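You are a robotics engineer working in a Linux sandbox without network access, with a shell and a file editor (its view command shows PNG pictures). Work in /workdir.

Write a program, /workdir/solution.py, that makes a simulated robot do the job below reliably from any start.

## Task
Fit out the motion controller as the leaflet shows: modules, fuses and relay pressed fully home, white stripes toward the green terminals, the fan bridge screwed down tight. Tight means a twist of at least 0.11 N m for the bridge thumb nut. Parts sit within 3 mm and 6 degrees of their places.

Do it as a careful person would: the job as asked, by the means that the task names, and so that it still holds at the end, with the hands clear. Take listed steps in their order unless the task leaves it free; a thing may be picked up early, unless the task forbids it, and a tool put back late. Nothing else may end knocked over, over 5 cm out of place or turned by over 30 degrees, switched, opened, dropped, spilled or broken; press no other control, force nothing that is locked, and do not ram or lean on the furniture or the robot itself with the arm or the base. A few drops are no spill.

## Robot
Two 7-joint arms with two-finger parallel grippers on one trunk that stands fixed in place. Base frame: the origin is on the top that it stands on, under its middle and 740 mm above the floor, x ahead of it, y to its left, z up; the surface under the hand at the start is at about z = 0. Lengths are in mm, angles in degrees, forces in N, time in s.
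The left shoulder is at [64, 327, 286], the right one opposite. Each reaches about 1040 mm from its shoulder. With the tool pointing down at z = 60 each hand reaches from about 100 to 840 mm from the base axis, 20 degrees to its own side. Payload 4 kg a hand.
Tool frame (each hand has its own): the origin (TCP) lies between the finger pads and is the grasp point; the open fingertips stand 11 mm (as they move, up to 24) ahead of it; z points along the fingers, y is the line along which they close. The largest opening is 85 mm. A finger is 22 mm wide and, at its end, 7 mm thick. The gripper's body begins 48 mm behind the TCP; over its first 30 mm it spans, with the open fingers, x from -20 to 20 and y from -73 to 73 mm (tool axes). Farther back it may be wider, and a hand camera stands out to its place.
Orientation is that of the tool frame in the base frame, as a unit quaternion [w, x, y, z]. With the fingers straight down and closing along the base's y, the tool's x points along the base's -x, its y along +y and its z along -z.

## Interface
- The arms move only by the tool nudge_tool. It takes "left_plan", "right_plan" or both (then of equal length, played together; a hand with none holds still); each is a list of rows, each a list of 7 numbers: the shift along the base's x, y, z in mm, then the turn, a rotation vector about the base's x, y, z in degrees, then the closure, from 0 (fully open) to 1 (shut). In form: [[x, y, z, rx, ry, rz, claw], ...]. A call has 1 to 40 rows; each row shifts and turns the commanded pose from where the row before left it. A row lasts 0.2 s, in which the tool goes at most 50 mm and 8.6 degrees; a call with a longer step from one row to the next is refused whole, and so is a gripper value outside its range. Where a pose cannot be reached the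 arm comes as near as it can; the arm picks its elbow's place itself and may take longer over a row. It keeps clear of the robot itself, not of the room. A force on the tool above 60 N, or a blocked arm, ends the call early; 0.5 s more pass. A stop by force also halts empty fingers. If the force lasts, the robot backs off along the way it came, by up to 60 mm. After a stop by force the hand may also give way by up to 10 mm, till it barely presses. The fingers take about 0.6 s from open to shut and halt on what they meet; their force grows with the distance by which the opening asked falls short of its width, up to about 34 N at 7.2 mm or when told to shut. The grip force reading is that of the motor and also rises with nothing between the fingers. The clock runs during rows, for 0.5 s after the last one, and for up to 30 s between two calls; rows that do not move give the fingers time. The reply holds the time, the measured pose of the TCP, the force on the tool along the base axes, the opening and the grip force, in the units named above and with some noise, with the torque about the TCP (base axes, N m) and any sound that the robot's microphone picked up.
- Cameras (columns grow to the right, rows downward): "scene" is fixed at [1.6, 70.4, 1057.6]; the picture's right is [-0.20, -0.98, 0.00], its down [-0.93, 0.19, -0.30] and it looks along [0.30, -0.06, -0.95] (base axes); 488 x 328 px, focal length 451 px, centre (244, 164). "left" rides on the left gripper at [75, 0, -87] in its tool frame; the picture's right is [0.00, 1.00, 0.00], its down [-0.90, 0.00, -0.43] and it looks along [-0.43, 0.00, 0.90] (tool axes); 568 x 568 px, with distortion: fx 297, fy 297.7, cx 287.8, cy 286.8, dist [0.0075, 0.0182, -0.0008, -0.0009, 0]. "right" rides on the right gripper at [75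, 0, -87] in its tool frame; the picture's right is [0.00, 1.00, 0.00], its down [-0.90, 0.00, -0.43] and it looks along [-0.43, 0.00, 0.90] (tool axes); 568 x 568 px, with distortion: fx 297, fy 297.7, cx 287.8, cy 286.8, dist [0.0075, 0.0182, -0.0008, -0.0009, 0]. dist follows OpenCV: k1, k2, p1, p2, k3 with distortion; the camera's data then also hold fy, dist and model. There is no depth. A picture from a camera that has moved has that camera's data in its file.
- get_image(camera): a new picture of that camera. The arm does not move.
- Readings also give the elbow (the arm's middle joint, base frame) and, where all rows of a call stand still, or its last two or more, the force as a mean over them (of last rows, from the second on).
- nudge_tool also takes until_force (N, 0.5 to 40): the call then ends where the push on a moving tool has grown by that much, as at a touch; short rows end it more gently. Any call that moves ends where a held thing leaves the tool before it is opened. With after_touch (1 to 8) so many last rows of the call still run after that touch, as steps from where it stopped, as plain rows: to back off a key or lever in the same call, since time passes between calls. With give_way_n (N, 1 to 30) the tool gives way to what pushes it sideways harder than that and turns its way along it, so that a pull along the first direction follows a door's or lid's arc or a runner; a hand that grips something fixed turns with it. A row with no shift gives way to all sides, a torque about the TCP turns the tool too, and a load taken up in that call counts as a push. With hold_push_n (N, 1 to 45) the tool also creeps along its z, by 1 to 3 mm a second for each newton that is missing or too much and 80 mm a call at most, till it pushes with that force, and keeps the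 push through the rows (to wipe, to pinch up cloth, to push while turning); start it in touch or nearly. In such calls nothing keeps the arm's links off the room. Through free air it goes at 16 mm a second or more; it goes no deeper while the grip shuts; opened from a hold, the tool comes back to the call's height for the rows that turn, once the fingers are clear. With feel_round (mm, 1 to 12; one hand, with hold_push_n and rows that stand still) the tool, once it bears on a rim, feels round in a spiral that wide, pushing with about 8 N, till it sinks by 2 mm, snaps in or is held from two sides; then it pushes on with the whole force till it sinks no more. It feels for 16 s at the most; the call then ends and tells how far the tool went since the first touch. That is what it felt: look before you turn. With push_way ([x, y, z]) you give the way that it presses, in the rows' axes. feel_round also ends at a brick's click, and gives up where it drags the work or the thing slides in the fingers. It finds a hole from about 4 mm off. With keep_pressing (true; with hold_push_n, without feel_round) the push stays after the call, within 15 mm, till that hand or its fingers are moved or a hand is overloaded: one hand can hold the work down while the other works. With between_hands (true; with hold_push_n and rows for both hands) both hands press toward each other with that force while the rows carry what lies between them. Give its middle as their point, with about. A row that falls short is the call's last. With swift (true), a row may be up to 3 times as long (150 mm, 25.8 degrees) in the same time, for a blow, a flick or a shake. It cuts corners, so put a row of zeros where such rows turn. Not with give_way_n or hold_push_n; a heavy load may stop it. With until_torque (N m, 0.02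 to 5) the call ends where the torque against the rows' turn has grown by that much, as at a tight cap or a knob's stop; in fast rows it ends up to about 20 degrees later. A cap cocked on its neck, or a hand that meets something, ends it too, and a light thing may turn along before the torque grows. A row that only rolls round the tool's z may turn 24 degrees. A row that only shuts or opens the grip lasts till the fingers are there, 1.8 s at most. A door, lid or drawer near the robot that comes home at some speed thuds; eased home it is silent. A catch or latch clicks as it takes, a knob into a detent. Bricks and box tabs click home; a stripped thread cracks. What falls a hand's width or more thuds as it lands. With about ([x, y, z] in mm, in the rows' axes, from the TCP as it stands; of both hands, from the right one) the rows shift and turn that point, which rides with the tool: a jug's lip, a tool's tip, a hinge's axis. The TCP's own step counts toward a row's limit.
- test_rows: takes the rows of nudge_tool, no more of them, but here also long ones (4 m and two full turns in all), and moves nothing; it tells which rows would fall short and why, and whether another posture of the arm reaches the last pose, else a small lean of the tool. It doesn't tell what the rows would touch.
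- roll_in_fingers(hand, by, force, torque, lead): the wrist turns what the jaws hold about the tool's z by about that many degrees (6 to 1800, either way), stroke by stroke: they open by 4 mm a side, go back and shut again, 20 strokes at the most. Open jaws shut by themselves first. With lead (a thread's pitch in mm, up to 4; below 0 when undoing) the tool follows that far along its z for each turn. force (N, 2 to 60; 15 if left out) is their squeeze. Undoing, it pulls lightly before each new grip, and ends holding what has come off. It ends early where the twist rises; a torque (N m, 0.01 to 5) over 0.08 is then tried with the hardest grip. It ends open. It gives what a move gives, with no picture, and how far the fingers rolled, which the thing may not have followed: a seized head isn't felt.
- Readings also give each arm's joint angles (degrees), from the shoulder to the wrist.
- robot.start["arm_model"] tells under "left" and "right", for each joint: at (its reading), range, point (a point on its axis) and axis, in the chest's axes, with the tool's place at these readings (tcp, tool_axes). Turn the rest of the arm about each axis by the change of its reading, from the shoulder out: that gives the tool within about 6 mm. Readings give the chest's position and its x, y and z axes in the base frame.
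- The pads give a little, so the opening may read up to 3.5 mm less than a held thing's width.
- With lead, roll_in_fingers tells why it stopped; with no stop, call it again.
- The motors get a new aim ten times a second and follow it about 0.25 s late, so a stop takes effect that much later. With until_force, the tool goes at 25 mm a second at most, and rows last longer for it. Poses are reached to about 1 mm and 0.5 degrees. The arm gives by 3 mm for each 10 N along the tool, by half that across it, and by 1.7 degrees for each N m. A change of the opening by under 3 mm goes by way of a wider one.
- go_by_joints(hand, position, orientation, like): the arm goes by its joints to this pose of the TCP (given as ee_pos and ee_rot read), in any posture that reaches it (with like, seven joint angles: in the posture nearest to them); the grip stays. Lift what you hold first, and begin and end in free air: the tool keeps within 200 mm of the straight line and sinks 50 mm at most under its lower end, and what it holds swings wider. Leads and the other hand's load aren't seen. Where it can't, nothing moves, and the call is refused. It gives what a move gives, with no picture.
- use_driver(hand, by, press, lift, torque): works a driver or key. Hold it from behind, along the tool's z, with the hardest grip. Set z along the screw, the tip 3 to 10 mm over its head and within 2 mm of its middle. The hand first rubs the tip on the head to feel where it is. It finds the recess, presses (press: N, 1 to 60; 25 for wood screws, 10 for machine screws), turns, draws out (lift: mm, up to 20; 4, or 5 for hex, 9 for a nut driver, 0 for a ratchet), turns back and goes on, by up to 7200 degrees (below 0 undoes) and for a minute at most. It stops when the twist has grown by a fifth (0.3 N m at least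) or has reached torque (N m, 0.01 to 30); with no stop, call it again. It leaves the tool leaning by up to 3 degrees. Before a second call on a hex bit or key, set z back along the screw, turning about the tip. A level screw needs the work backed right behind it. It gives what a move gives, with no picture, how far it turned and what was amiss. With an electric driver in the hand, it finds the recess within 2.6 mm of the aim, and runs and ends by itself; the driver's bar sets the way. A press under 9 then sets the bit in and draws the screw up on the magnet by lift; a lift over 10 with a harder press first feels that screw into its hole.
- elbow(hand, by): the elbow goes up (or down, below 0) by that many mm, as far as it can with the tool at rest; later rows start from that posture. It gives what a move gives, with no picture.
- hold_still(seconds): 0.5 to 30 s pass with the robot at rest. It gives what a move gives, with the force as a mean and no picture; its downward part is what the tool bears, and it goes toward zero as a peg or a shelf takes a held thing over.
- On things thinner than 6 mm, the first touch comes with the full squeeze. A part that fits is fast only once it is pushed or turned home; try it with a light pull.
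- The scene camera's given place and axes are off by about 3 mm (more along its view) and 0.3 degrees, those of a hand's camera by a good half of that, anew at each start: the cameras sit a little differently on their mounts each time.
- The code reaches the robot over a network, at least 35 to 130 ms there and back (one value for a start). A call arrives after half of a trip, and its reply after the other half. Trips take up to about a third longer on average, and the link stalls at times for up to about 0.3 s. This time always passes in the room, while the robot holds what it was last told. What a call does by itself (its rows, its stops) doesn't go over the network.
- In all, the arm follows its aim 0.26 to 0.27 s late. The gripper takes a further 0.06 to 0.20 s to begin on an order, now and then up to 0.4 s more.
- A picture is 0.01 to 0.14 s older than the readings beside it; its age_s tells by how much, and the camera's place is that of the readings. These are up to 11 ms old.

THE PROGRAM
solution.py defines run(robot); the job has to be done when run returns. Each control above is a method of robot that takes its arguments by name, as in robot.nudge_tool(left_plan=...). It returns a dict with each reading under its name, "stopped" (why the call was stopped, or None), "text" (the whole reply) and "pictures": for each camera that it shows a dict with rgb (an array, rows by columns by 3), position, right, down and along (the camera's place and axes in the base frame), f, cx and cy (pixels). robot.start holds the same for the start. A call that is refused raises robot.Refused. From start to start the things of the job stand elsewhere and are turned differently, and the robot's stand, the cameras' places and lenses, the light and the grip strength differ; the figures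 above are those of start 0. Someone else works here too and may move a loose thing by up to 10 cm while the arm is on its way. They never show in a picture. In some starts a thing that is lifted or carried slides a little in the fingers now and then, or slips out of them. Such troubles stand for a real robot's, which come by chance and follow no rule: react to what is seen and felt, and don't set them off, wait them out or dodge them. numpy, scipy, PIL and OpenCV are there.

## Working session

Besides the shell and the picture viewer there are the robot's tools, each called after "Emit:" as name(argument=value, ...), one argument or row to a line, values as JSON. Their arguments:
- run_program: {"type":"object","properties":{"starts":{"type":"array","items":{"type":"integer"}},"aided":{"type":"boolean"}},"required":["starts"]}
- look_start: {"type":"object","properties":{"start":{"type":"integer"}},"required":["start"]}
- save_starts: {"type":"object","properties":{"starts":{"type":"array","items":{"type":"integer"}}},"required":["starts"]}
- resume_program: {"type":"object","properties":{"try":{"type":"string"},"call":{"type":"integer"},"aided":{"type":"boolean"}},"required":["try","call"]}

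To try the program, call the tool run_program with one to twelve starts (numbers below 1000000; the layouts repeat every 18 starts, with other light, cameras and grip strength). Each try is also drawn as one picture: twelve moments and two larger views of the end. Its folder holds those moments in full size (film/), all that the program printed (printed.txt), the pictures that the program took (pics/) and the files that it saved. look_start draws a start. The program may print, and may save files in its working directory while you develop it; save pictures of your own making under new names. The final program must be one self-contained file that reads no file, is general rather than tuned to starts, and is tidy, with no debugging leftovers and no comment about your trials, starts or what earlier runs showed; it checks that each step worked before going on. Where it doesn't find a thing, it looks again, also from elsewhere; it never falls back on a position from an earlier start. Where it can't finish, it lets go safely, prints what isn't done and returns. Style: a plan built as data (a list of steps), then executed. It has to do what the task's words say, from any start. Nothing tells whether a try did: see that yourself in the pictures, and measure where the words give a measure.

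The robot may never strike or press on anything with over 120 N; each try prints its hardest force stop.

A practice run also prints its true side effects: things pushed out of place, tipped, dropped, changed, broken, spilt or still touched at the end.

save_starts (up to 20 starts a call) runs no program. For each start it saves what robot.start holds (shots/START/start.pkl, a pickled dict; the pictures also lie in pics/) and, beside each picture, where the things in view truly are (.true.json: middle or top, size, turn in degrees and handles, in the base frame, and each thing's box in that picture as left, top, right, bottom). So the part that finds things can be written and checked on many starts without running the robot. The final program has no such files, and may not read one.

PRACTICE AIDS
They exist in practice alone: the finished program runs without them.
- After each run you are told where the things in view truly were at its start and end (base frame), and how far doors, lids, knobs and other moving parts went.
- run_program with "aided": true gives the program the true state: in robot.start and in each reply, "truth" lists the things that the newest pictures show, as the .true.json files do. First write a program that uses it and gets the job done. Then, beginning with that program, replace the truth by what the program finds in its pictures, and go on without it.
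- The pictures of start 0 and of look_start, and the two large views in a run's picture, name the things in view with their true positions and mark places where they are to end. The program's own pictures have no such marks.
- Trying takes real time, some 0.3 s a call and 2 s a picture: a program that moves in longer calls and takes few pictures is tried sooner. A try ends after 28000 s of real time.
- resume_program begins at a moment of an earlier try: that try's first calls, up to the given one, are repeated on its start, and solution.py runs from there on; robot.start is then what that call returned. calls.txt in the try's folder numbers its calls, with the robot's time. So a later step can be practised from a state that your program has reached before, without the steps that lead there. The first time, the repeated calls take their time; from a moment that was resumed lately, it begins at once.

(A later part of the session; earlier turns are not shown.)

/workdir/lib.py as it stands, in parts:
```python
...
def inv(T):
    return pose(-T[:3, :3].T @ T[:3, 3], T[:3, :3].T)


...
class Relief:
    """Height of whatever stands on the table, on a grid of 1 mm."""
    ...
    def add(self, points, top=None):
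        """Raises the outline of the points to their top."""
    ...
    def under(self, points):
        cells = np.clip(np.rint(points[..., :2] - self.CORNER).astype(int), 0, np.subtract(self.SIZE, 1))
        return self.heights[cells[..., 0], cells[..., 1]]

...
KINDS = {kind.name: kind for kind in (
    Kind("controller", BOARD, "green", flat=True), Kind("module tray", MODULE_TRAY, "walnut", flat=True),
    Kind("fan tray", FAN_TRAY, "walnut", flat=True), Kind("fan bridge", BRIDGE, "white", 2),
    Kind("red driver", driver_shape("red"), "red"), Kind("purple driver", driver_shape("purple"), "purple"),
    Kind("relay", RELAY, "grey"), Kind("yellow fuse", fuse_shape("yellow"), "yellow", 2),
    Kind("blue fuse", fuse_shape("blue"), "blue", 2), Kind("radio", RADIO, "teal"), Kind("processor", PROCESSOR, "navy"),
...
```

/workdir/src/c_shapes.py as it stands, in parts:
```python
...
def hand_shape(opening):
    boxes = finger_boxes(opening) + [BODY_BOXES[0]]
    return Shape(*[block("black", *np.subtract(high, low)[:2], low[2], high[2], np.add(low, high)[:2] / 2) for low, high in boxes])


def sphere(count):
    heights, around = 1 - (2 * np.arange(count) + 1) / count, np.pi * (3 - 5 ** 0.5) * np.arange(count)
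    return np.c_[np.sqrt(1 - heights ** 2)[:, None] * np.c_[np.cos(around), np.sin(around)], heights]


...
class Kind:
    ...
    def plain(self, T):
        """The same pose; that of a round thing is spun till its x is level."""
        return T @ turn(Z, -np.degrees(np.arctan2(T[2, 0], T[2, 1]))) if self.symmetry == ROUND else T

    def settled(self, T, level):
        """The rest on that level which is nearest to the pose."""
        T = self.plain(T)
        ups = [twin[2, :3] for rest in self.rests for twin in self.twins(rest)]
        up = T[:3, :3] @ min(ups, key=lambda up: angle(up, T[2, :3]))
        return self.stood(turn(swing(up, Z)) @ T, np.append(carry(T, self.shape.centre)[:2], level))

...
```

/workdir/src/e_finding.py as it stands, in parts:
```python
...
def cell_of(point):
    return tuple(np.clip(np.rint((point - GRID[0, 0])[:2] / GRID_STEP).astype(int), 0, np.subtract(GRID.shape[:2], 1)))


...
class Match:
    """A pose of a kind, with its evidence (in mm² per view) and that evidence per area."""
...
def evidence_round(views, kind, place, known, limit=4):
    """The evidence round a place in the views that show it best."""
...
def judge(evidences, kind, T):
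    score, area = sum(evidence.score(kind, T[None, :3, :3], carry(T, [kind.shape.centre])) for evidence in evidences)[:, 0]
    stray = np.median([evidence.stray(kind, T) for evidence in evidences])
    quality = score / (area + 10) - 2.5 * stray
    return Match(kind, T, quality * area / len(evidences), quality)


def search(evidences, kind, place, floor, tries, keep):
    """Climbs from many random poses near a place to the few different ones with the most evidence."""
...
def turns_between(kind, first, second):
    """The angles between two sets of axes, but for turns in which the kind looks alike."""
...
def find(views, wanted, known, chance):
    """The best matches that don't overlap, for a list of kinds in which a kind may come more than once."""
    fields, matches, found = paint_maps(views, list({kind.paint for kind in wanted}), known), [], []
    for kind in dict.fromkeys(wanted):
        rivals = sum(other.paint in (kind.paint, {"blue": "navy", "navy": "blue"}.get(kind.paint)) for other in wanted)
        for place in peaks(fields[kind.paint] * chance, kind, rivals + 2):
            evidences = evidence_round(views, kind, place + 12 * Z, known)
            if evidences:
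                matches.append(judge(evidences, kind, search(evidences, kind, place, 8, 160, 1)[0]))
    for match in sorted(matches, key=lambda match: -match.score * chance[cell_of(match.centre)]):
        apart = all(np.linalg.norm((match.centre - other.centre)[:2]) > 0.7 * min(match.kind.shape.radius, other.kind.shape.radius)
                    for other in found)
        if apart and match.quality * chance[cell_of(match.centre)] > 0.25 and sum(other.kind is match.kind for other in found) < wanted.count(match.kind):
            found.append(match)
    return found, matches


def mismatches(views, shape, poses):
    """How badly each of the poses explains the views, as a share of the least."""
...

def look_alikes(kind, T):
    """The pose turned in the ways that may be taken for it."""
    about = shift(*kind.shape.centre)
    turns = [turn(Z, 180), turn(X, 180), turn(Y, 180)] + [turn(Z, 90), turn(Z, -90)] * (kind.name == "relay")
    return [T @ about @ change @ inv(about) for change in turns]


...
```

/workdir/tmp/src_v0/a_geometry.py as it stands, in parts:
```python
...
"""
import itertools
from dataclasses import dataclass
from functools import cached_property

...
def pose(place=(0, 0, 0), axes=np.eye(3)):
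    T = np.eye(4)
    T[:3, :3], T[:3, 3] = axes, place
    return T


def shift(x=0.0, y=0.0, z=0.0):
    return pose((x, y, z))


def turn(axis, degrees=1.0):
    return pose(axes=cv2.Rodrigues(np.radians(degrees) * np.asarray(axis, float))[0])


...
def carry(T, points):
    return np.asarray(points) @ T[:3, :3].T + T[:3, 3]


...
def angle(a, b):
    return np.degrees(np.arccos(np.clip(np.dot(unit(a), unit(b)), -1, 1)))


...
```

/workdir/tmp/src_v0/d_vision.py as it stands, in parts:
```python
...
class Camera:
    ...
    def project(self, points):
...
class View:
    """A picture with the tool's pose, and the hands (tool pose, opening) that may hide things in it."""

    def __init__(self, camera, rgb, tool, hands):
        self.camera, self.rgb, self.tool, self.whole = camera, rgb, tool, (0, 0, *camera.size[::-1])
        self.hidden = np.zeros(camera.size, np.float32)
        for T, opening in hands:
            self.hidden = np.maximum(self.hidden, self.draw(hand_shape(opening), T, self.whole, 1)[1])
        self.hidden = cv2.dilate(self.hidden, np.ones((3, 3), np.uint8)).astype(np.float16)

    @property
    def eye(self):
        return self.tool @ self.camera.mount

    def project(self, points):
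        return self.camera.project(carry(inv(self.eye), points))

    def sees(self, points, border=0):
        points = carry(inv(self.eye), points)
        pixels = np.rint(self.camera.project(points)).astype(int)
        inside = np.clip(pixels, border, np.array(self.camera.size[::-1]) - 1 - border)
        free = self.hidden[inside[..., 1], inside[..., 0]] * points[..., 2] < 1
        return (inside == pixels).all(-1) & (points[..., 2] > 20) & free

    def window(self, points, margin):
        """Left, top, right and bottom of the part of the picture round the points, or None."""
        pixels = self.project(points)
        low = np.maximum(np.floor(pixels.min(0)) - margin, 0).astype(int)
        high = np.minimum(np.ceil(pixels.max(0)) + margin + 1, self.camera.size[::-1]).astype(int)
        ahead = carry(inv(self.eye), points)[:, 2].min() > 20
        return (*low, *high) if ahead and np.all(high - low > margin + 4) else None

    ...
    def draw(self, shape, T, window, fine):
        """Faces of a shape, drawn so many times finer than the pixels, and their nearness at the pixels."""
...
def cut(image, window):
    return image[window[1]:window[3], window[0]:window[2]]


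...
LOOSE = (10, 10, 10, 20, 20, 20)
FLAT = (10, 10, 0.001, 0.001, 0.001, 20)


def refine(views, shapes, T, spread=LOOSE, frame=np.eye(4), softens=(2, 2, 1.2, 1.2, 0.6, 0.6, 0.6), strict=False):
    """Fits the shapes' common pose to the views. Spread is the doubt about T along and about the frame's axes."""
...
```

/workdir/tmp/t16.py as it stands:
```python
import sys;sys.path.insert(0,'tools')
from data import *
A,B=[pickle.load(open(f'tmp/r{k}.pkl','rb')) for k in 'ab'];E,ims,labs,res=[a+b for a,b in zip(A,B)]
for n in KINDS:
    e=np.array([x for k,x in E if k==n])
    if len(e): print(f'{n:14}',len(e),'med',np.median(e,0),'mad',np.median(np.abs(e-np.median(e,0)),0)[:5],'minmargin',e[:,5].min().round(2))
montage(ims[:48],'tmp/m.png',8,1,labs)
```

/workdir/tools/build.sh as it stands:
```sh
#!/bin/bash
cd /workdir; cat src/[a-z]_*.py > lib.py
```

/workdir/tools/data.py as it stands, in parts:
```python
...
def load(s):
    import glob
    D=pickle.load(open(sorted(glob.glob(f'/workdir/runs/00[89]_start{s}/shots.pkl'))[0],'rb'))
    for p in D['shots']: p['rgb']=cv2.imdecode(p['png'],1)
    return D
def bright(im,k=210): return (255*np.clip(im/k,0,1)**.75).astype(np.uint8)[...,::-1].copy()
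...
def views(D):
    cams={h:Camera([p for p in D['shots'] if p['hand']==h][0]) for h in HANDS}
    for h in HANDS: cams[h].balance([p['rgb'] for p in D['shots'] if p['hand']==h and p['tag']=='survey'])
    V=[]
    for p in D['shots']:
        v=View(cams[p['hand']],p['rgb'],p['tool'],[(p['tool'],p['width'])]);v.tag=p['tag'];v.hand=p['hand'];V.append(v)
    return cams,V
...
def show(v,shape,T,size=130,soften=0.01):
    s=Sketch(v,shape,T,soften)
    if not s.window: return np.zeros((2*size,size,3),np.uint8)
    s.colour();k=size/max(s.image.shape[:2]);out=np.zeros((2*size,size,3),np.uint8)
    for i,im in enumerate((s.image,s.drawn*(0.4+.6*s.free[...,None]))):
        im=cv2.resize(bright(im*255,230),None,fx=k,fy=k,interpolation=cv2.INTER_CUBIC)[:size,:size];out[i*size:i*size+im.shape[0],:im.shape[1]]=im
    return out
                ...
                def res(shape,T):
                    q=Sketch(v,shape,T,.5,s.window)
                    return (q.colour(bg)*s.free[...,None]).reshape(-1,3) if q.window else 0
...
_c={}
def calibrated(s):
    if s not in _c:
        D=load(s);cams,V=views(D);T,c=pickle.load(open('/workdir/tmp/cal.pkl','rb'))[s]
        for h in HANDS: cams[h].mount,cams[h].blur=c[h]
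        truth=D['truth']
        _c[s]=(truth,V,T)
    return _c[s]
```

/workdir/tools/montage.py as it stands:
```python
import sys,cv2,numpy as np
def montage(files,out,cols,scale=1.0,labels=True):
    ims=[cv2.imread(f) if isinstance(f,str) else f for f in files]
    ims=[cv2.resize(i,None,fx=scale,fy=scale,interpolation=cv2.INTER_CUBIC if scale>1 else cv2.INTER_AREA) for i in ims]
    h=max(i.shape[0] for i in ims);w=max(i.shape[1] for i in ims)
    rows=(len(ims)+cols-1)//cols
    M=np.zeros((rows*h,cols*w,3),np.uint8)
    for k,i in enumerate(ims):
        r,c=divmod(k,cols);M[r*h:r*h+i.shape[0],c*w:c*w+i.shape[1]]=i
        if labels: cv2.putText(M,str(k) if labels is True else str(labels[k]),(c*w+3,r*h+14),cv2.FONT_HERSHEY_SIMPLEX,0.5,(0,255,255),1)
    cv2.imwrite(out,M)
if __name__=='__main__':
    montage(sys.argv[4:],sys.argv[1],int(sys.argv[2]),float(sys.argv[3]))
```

View /workdir/tmp/m.png

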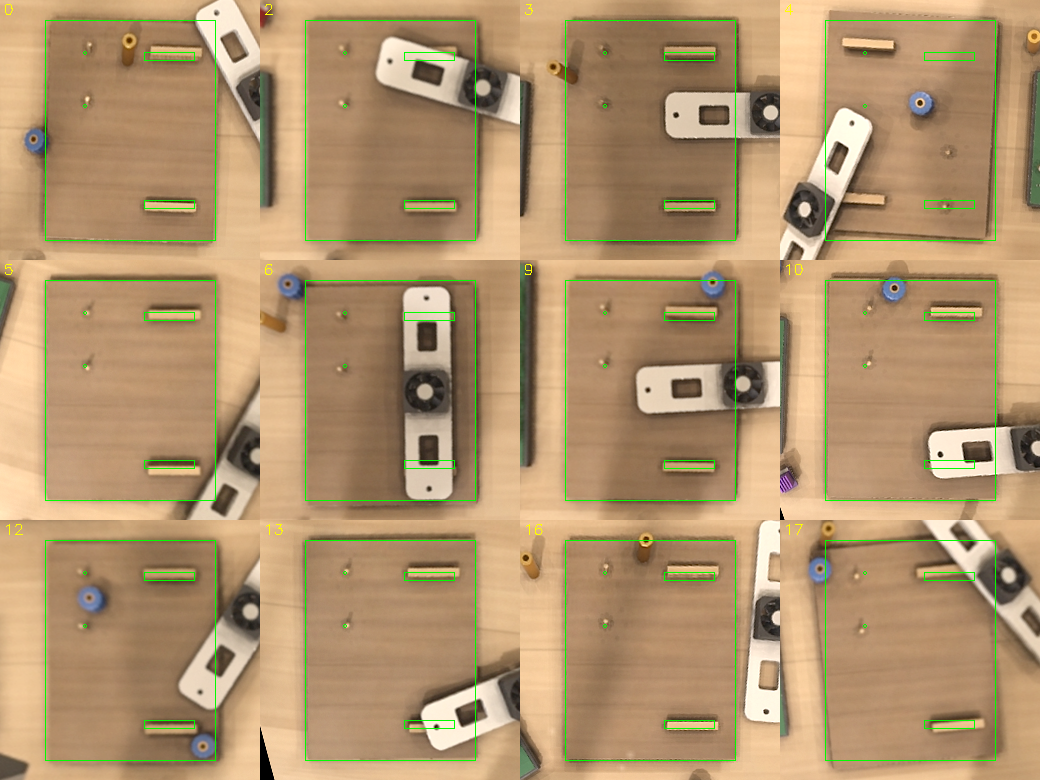

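View /workdir/tmp/m2.png

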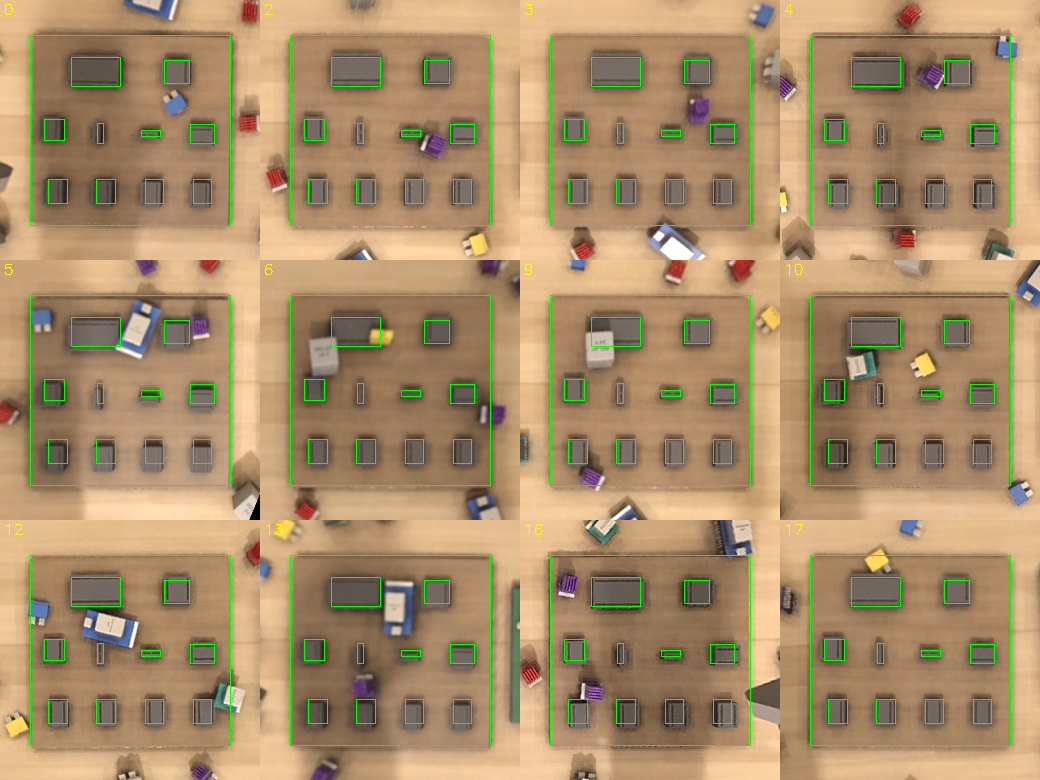

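```bash
cd /workdir; python3 - <<'E'
p='src/d_vision.py';s=open(p).read()
s=s.replace('''FLAT = (10, 10, 0.001, 0.001, 0.001, 20)
''','''LEVEL = (10, 10, 10, 0.001, 0.001, 20)
FLAT = (10, 10, 0.001, 0.001, 0.001, 20)
''')
s=s.replace('''    """A picture with the tool's pose, and the hands (tool pose, opening) that may hide things in it."""

    def __init__(self, camera, rgb, tool, hands):
        self.camera, self.rgb, self.tool, self.whole = camera, rgb, tool, (0, 0, *camera.size[::-1])
        self.hidden = np.zeros(camera.size, np.float32)
        for T, opening in hands:
            self.hidden = np.maximum(self.hidden, self.draw(hand_shape(opening), T, self.whole, 1)[1])
        self.hidden = cv2.dilate(self.hidden, np.ones((3, 3), np.uint8)).astype(np.float16)
''','''    """A picture with the pose of the tool that took it, and the nearness of whatever blocks the sight in it."""

    def __init__(self, camera, rgb, tool):
        self.camera, self.rgb, self.tool, self.whole = camera, rgb, tool, (0, 0, *camera.size[::-1])
        self.hidden = np.zeros(camera.size, np.float16)

    def behind(self, blockers):
        """The same view with these (shape, pose) blocking the sight as well."""
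        view = copy.copy(self)
        view.hidden = self.hidden.copy()
        for shape, T in blockers:
            window = self.window(carry(T, shape.corners), 2, 1)
            if window:
                nearness = cv2.dilate(self.draw(shape, T, window, 1)[1], np.ones((3, 3), np.uint8))
                np.maximum(cut(view.hidden, window), nearness, out=cut(view.hidden, window))
        return view
''')
s=s.replace("def window(self, points, margin):","def window(self, points, margin, nearest=20):").replace("[:, 2].min() > 20\n        return (*low","[:, 2].min() > nearest\n        return (*low")
open(p,'w').write(s)
p='src/a_geometry.py';s=open(p).read()
s=s.replace("import itertools\n","import copy\nimport itertools\n").replace("import cached_property","import cache, cached_property")
open(p,'w').write(s)
p='src/e_finding.py';s=open(p).read()
s=s.replace("    return found, matches\n","    return found\n")
s=s.replace('''        if apart and match.quality * chance[cell_of(match.centre)] > 0.25 and sum(other.kind is match.kind for other in found) < wanted.count(match.kind):
''','''        lacking = sum(other.kind is match.kind for other in found) < wanted.count(match.kind)
        if apart and lacking and match.quality * chance[cell_of(match.centre)] > 0.25:
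''')
a=s.index('def look_alikes(')
s=s[:a]+'''def facing(views, kind, T):
    """Of the turns about z that leave the outline as it is, the one whose stripe or print agrees with the views."""
    poses = [T @ turn(Z, degrees) for degrees in range(0, 360 // kind.symmetry, 90 if kind.name == "relay" else 180)]
    return poses[np.argmin(mismatches(views, kind.shape, poses))]


def locate_flat(views, kind, T, known):
    """The exact pose of a tray or the board, from a rough one."""
    views = [evidence.view.behind(known) for evidence in evidence_round(views, kind, carry(T, kind.shape.centre), [], 4)]
    T = refine(views, [kind.shape], kind.settled(T, 0), FLAT, softens=(6, 5, 5, 4, 4, 3, 3, 2))
    poses = [refine(views, [kind.shape], T @ turn(Z, degrees), FLAT, softens=(2, 1.5, 1, 0.6)) for degrees in (0, 180)]
    return poses[np.argmin(mismatches(views, kind.shape, poses))]


def locate(views, kind, place, known, ground):
    """The exact pose of a part near a place. It is taken to rest on the ground, unless it clearly leans or stands higher."""
    evidences = evidence_round(views, kind, place, known, 3)
    if not evidences:
        return Match(kind, pose(place), 0, 0)
    views, shape, small = [evidence.view for evidence in evidences], kind.shape, kind.shape.radius < 50
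    guesses = [judge(evidences, kind, T) for T in search(evidences, kind, place, float(ground.under(place)), 600, 6 if small else 1)]
    best = max(guesses, key=lambda guess: guess.score)
    if best.quality < 0:
        return best
    ring, tried = sphere(60) * (1, 1, 0), []
    uneven = np.ptp(ground.under(best.centre + (shape.radius + 4) * ring)) > 1

    def consider(T, spread, doubt):
        for other, other_spread, _ in tried:
            alike = turns_between(kind, T[None, :3, :3], other[None, :3, :3]) < 15
            if alike and other_spread is spread and (spread is not FLAT or abs(T[2, 3] - other[2, 3]) < 2):
                return
        tried.append((refine(views, [shape], T, spread, softens=(1.5, 1.2, 1, 0.8, 0.6, 0.6), strict=True), spread, doubt))

    flips = [best.pose @ shift(*shape.centre) @ turn(axis, 180) @ shift(*-shape.centre) for axis in (X, Y) if small]
    for T in [guess.pose for guess in guesses if guess.score > 0.55 * best.score] + flips:
        for level in np.unique(ground.under(carry(T, shape.centre) + 3 * ring)) if small else []:
            consider(kind.settled(T, level), FLAT, 0)
        if uneven or T is best.pose:
            consider(kind.settled(T, carry(T, shape.corners)[:, 2].min()), LEVEL, 0.06 if uneven else 0.2)
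            consider(T, LOOSE, 0.12 if uneven else 0.32)
    poses, spreads, doubts = zip(*tried)
    scores = np.array([judge(evidences, kind, T).score for T in poses])
    winner = np.argmin(mismatches(views, shape, poses) - 0.5 * scores / best.score + doubts)
    T = refine(views, [shape], facing(views, kind, poses[winner]), spreads[winner], softens=(0.8, 0.6, 0.5, 0.5))
    return judge(evidences, kind, kind.plain(T))
'''
open(p,'w').write(s)
p='tools/data.py';s=open(p).read()
s=s.replace("View(cams[p['hand']],p['rgb'],p['tool'],[(p['tool'],p['width'])])","View(cams[p['hand']],p['rgb'],p['tool']).behind([(hand_shape(p['width']),p['tool'])])")
open(p,'w').write(s)
E
tools/build.sh; cat > tmp/t15.py <<'E'
import sys,time;sys.path.insert(0,'tools')
from data import *
import data
N={'red driver module':'red driver','purple driver module':'purple driver','processor module':'processor','radio module':'radio','brass spacer':'spacer','bridge thumb nut':'thumb nut','motion controller':'controller'}
ims=[];labs=[];E=[];res=[];tt=[];trays=[]
for s in map(int,sys.argv[2:]):
    truth,V,B=calibrated(s);allf=[(KINDS[n],T) for n,T in pickle.load(open(f'tmp/found{s}.pkl','rb'))]
    ground=Relief();far=[v for v in V if v.tag in('survey','board')];t0=time.time()
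    for i,(k,T) in enumerate(allf):
        if k.flat:
            T=B if k.name=='controller' else locate_flat(far,k,T,[(f[0].shape,f[1]) for f in allf if not f[0].flat])
            allf[i]=(k,T)
            for _,o,b,t in k.shape.solids: ground.add(carry(T,np.c_[o,np.full(len(o),t)]))
            if k.name=='fan tray':
                g=np.stack(np.meshgrid(np.arange(-130,130),-np.arange(-130,130),[8.]),-1)[:,:,0]
                v=max(far,key=lambda v:v.sees(carry(T,g[::8,::8])).mean());px=v.project(carry(T,g)).astype(np.float32);im=bright(cv2.remap(v.rgb,px[...,0],px[...,1],cv2.INTER_CUBIC)*v.camera.gain*255,200)
                for _,o,b,t in k.shape.solids: cv2.polylines(im,[np.int32(o*(1,-1)+130)],True,(0,255,0),1)
                trays.append(cv2.resize(im,None,fx=.7,fy=.7,interpolation=cv2.INTER_AREA))
    t1=time.time()-t0;exact=[f for f in allf if f[0].flat]
    for t in truth:
        vs=[v for v in V if v.tag==t['name']+'|%d,%d'%tuple(t['centre'][:2])]
        if not vs: continue
        k=KINDS[N.get(t['name'],t['name'])];c=np.array(t['centre'])
        me=min([f for f in allf if f[0] is k],key=lambda f:np.linalg.norm(carry(f[1],k.shape.centre)-c))
        t0=time.time();m=locate(vs,k,carry(me[1],k.shape.centre),[(f[0].shape,f[1]) for f in allf if f is not me],ground);tt.append(time.time()-t0)
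        d=m.centre-c;tilt=angle(m.pose[:3,2],Z);yaw=np.degrees(np.arctan2(m.pose[1,0],m.pose[0,0]));per=360/k.symmetry
        dy=(yaw-t['yaw']+per/2)%per-per/2 if k.symmetry<12 and t['tilt']<10 else 0
        dt=tilt-t['tilt'] if k.name!='spacer' else min(tilt,180-tilt)-t['tilt']
        res.append((s,t,k.name,m.pose));exact.append((k,m.pose))
        bad=np.linalg.norm(d)>1.5 or abs(dt)>2 or abs(dy)>2 or m.quality<1.3
        E.append((k.name,np.r_[d,dt,dy,m.quality]))
        if bad:
            print(s,k.name,'T',t['tilt'],'d',d.round(1),f'dt {dt:.0f} dy {dy:.0f} q {m.quality:.1f}')
            ims.append(np.hstack([show(v,k.shape,m.pose,95) for v in vs]));labs.append(f"{s} T{t['tilt']}"+('!' if bad else ''))
    pickle.dump([(k.name,T) for k,T in exact],open(f'tmp/exact{s}.pkl','wb'))
    data._c.clear()
print('time',np.mean(tt),np.max(tt),t1)
pickle.dump((E,ims,labs,res),open(f'tmp/r{sys.argv[1]}.pkl','wb'));montage(trays,f'tmp/tray{sys.argv[1]}.png',6,1,sys.argv[2:])
E
export OMP_NUM_THREADS=1; (timeout 560 python3 tmp/t15.py a 0 2 3 4 5 6 > tmp/a.txt 2>&1 &); timeout 560 python3 tmp/t15.py b 9 10 12 13 16 17 > tmp/b.txt 2>&1; sleep 15; cat tmp/a.txt tmp/b.txt; python3 tmp/t16.py; python3 -c "
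import cv2,numpy as np
cv2.imwrite('tmp/m2.png',np.vstack([cv2.imread('tmp/tray%s.png'%k) for k in 'ab']))"
```

```text
2 fan bridge T 8 d [ 0.1 -0.2 -0.5] dt -2 dy 0 q 1.9
3 relay T 60 d [ 0.6 -0.3 -1.1] dt 8 dy 0 q 1.9
time 3.286896909607781 8.798154830932617 18.74267053604126
16 relay T 90 d [ 0.4 -0.5 -0.1] dt -0 dy 0 q 1.3
17 yellow fuse T 87 d [-0.8  1.2 -0.5] dt 0 dy 0 q 2.4
time 3.3128530843691393 9.58038330078125 17.614060401916504
fan bridge     12 med [-0.29  0.24 -0.82 -0.01  0.    1.93] mad [0.19 0.13 0.29 0.47 0.16] minmargin 1.71
red driver     24 med [-0.    0.06  0.05  0.   -0.04  2.3 ] mad [0.07 0.11 0.   0.   0.32] minmargin 2.07
purple driver  36 med [-0.07  0.1   0.05  0.    0.    2.48] mad [0.12 0.15 0.   0.   0.23] minmargin 1.94
relay          12 med [-0.02 -0.16  0.01  0.    0.    1.91] mad [0.36 0.27 0.11 0.   0.09] minmargin 1.3
yellow fuse    12 med [-0.13  0.05 -0.47  0.16  0.    2.39] mad [0.27 0.27 0.   0.   0.  ] minmargin 2.27
blue fuse      12 med [ 0.23  0.07 -0.47  0.16  0.    2.54] mad [0.26 0.11 0.   0.   0.  ] minmargin 2.4
radio          12 med [-0.01  0.09 -0.45  0.    0.02  2.35] mad [0.1  0.1  0.   0.   0.21] minmargin 2.09
processor      12 med [ 0.06  0.13 -0.5   0.   -0.04  2.42] mad [0.31 0.21 0.   0.   0.26] minmargin 2.29
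spacer         22 med [-0.08  0.07  0.04  0.92  0.    2.28] mad [0.19 0.24 0.   0.   0.  ] minmargin 2.1
thumb nut      24 med [ 0.01 -0.13  0.05  0.    0.    2.2 ] mad [0.31 0.14 0.   0.   0.  ] minmargin 1.84
```

View /workdir/tmp/m2.png

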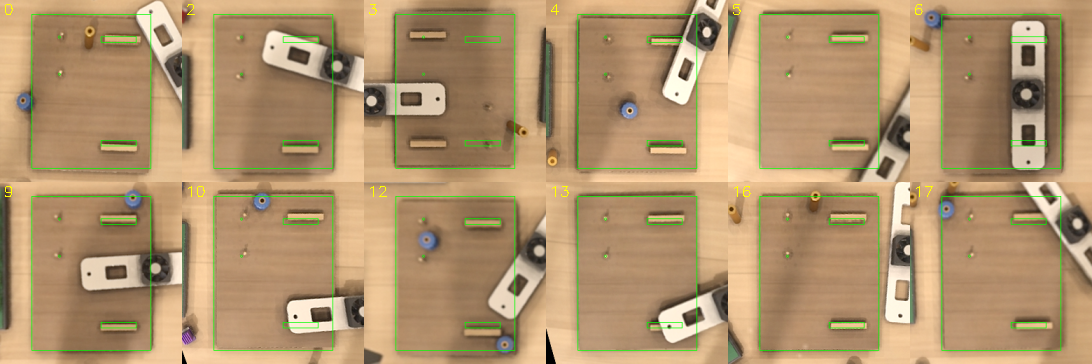

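```bash
cd /workdir; python3 - <<'E'
p='src/e_finding.py';s=open(p).read()
s=s.replace('''    poses = [refine(views, [kind.shape], T @ turn(Z, degrees), FLAT, softens=(2, 1.5, 1, 0.6)) for degrees in (0, 180)]
    return poses[np.argmin(mismatches(views, kind.shape, poses))]
''','''    return refine(views, [kind.shape], facing(views, kind, T), FLAT, softens=(2, 1.5, 1, 0.6))
''')
open(p,'w').write(s)
E
tools/build.sh; ls runs/012_start0 runs/012_start0/pics runs/012_start0/film; cat > tmp/t21.py <<'E'
import sys;sys.path.insert(0,'tools')
from data import *
D=pickle.load(open('runs/012_start0/shots.pkl','rb'));B=D['board'];ims=[];labs=[]
for p in D['shots']:
    print(p['tag'],[(t['name'][:12],carry(inv(B),t['centre']).round(1).tolist(),t['tilt'],t['foot_top_z']) for t in p['truth'] or [] if any(n in t['name'] for n in('spacer','bridge'))  and t['centre'][2]>20])
    if p['tag'] in('over','done bridge','roll'): ims.append(bright(cv2.imdecode(p['png'],1)));labs.append(p['tag'])
montage([ims[i] for i in(0,1,2,4)],'tmp/m.png',2,.9,[labs[i] for i in(0,1,2,4)])
E
python3 tmp/t21.py
```

```text
runs/012_start0:
calls.txt
film
film.png
pics
printed.txt
shots.pkl
solution.py

runs/012_start0/film:
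00_0s.png
01_31s.png
02_58s.png
03_94s.png
04_115s.png
05_145s.png
06_177s.png
07_220s.png
08_268s.png
09_334s.png
10_392s.png
11_564s.png

runs/012_start0/pics:
227_right.json
227_right.png
229_right.json
229_right.png
235_right.json
235_right.png
238_right.json
238_right.png
248_right.json
248_right.png
250_right.json
250_right.png
255_right.json
255_right.png
266_right.json
266_right.png
269_right.json
269_right.png
272_right.json
272_right.png
 [('brass spacer', [-91.8, 27.8, 26.9], 0, [12.0, 42.0]), ('brass spacer', [92.4, 28.5, 26.9], 0, [12.0, 42.0])]
 [('brass spacer', [-91.8, 27.8, 26.9], 0, [12.0, 42.0]), ('brass spacer', [92.4, 28.5, 26.9], 0, [12.0, 42.0])]
held bridge [('brass spacer', [-91.8, 27.8, 26.9], 0, [12.0, 42.0]), ('brass spacer', [92.4, 28.5, 26.9], 0, [12.0, 42.0]), ('fan bridge', [-66.6, 349.9, 101.9], 4, [89.0, 114.0])]
over [('brass spacer', [-91.8, 27.8, 26.9], 0, [12.0, 42.0]), ('brass spacer', [92.4, 28.5, 26.9], 0, [12.0, 42.0]), ('fan bridge', [0.3, 28.2, 68.9], 1, [61.0, 77.0])]
done bridge [('brass spacer', [-91.8, 27.8, 26.9], 0, [12.0, 42.0]), ('brass spacer', [92.4, 28.5, 26.9], 0, [12.0, 42.0]), ('fan bridge', [-0.7, 28.2, 53.9], 0, [46.0, 61.0])]
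 [('brass spacer', [-91.8, 27.8, 26.9], 0, [12.0, 42.0]), ('brass spacer', [92.4, 28.5, 26.9], 0, [12.0, 42.0]), ('fan bridge', [-0.7, 28.2, 53.9], 0, [46.0, 61.0])]
held nut [('brass spacer', [-91.8, 27.8, 26.9], 0, [12.0, 42.0]), ('brass spacer', [92.4, 28.5, 26.9], 0, [12.0, 42.0]), ('fan bridge', [-0.7, 28.2, 53.9], 0, [46.0, 61.0]), ('bridge thumb', [111.0, 117.7, 97.9], 0, [90.0, 106.0])]
roll [('brass spacer', [-91.8, 27.8, 26.9], 0, [12.0, 42.0]), ('brass spacer', [92.4, 28.5, 26.9], 0, [12.0, 42.0]), ('fan bridge', [0.3, 28.2, 51.9], 2, [42.0, 62.0]), ('bridge thumb', [92.4, 27.5, 56.9], 0, [49.0, 65.0])]
roll [('brass spacer', [-91.8, 27.8, 26.9], 0, [12.0, 42.0]), ('brass spacer', [92.4, 28.5, 26.9], 0, [12.0, 42.0]), ('fan bridge', [0.3, 28.2, 51.9], 2, [42.0, 62.0]), ('bridge thumb', [92.4, 28.5, 55.9], 0, [48.0, 64.0])]
roll [('brass spacer', [-91.8, 27.8, 26.9], 0, [12.0, 42.0]), ('brass spacer', [92.4, 28.5, 26.9], 0, [12.0, 42.0]), ('fan bridge', [0.3, 28.2, 51.9], 1, [42.0, 61.0]), ('bridge thumb', [92.4, 28.5, 53.9], 0, [46.0, 62.0])]
```

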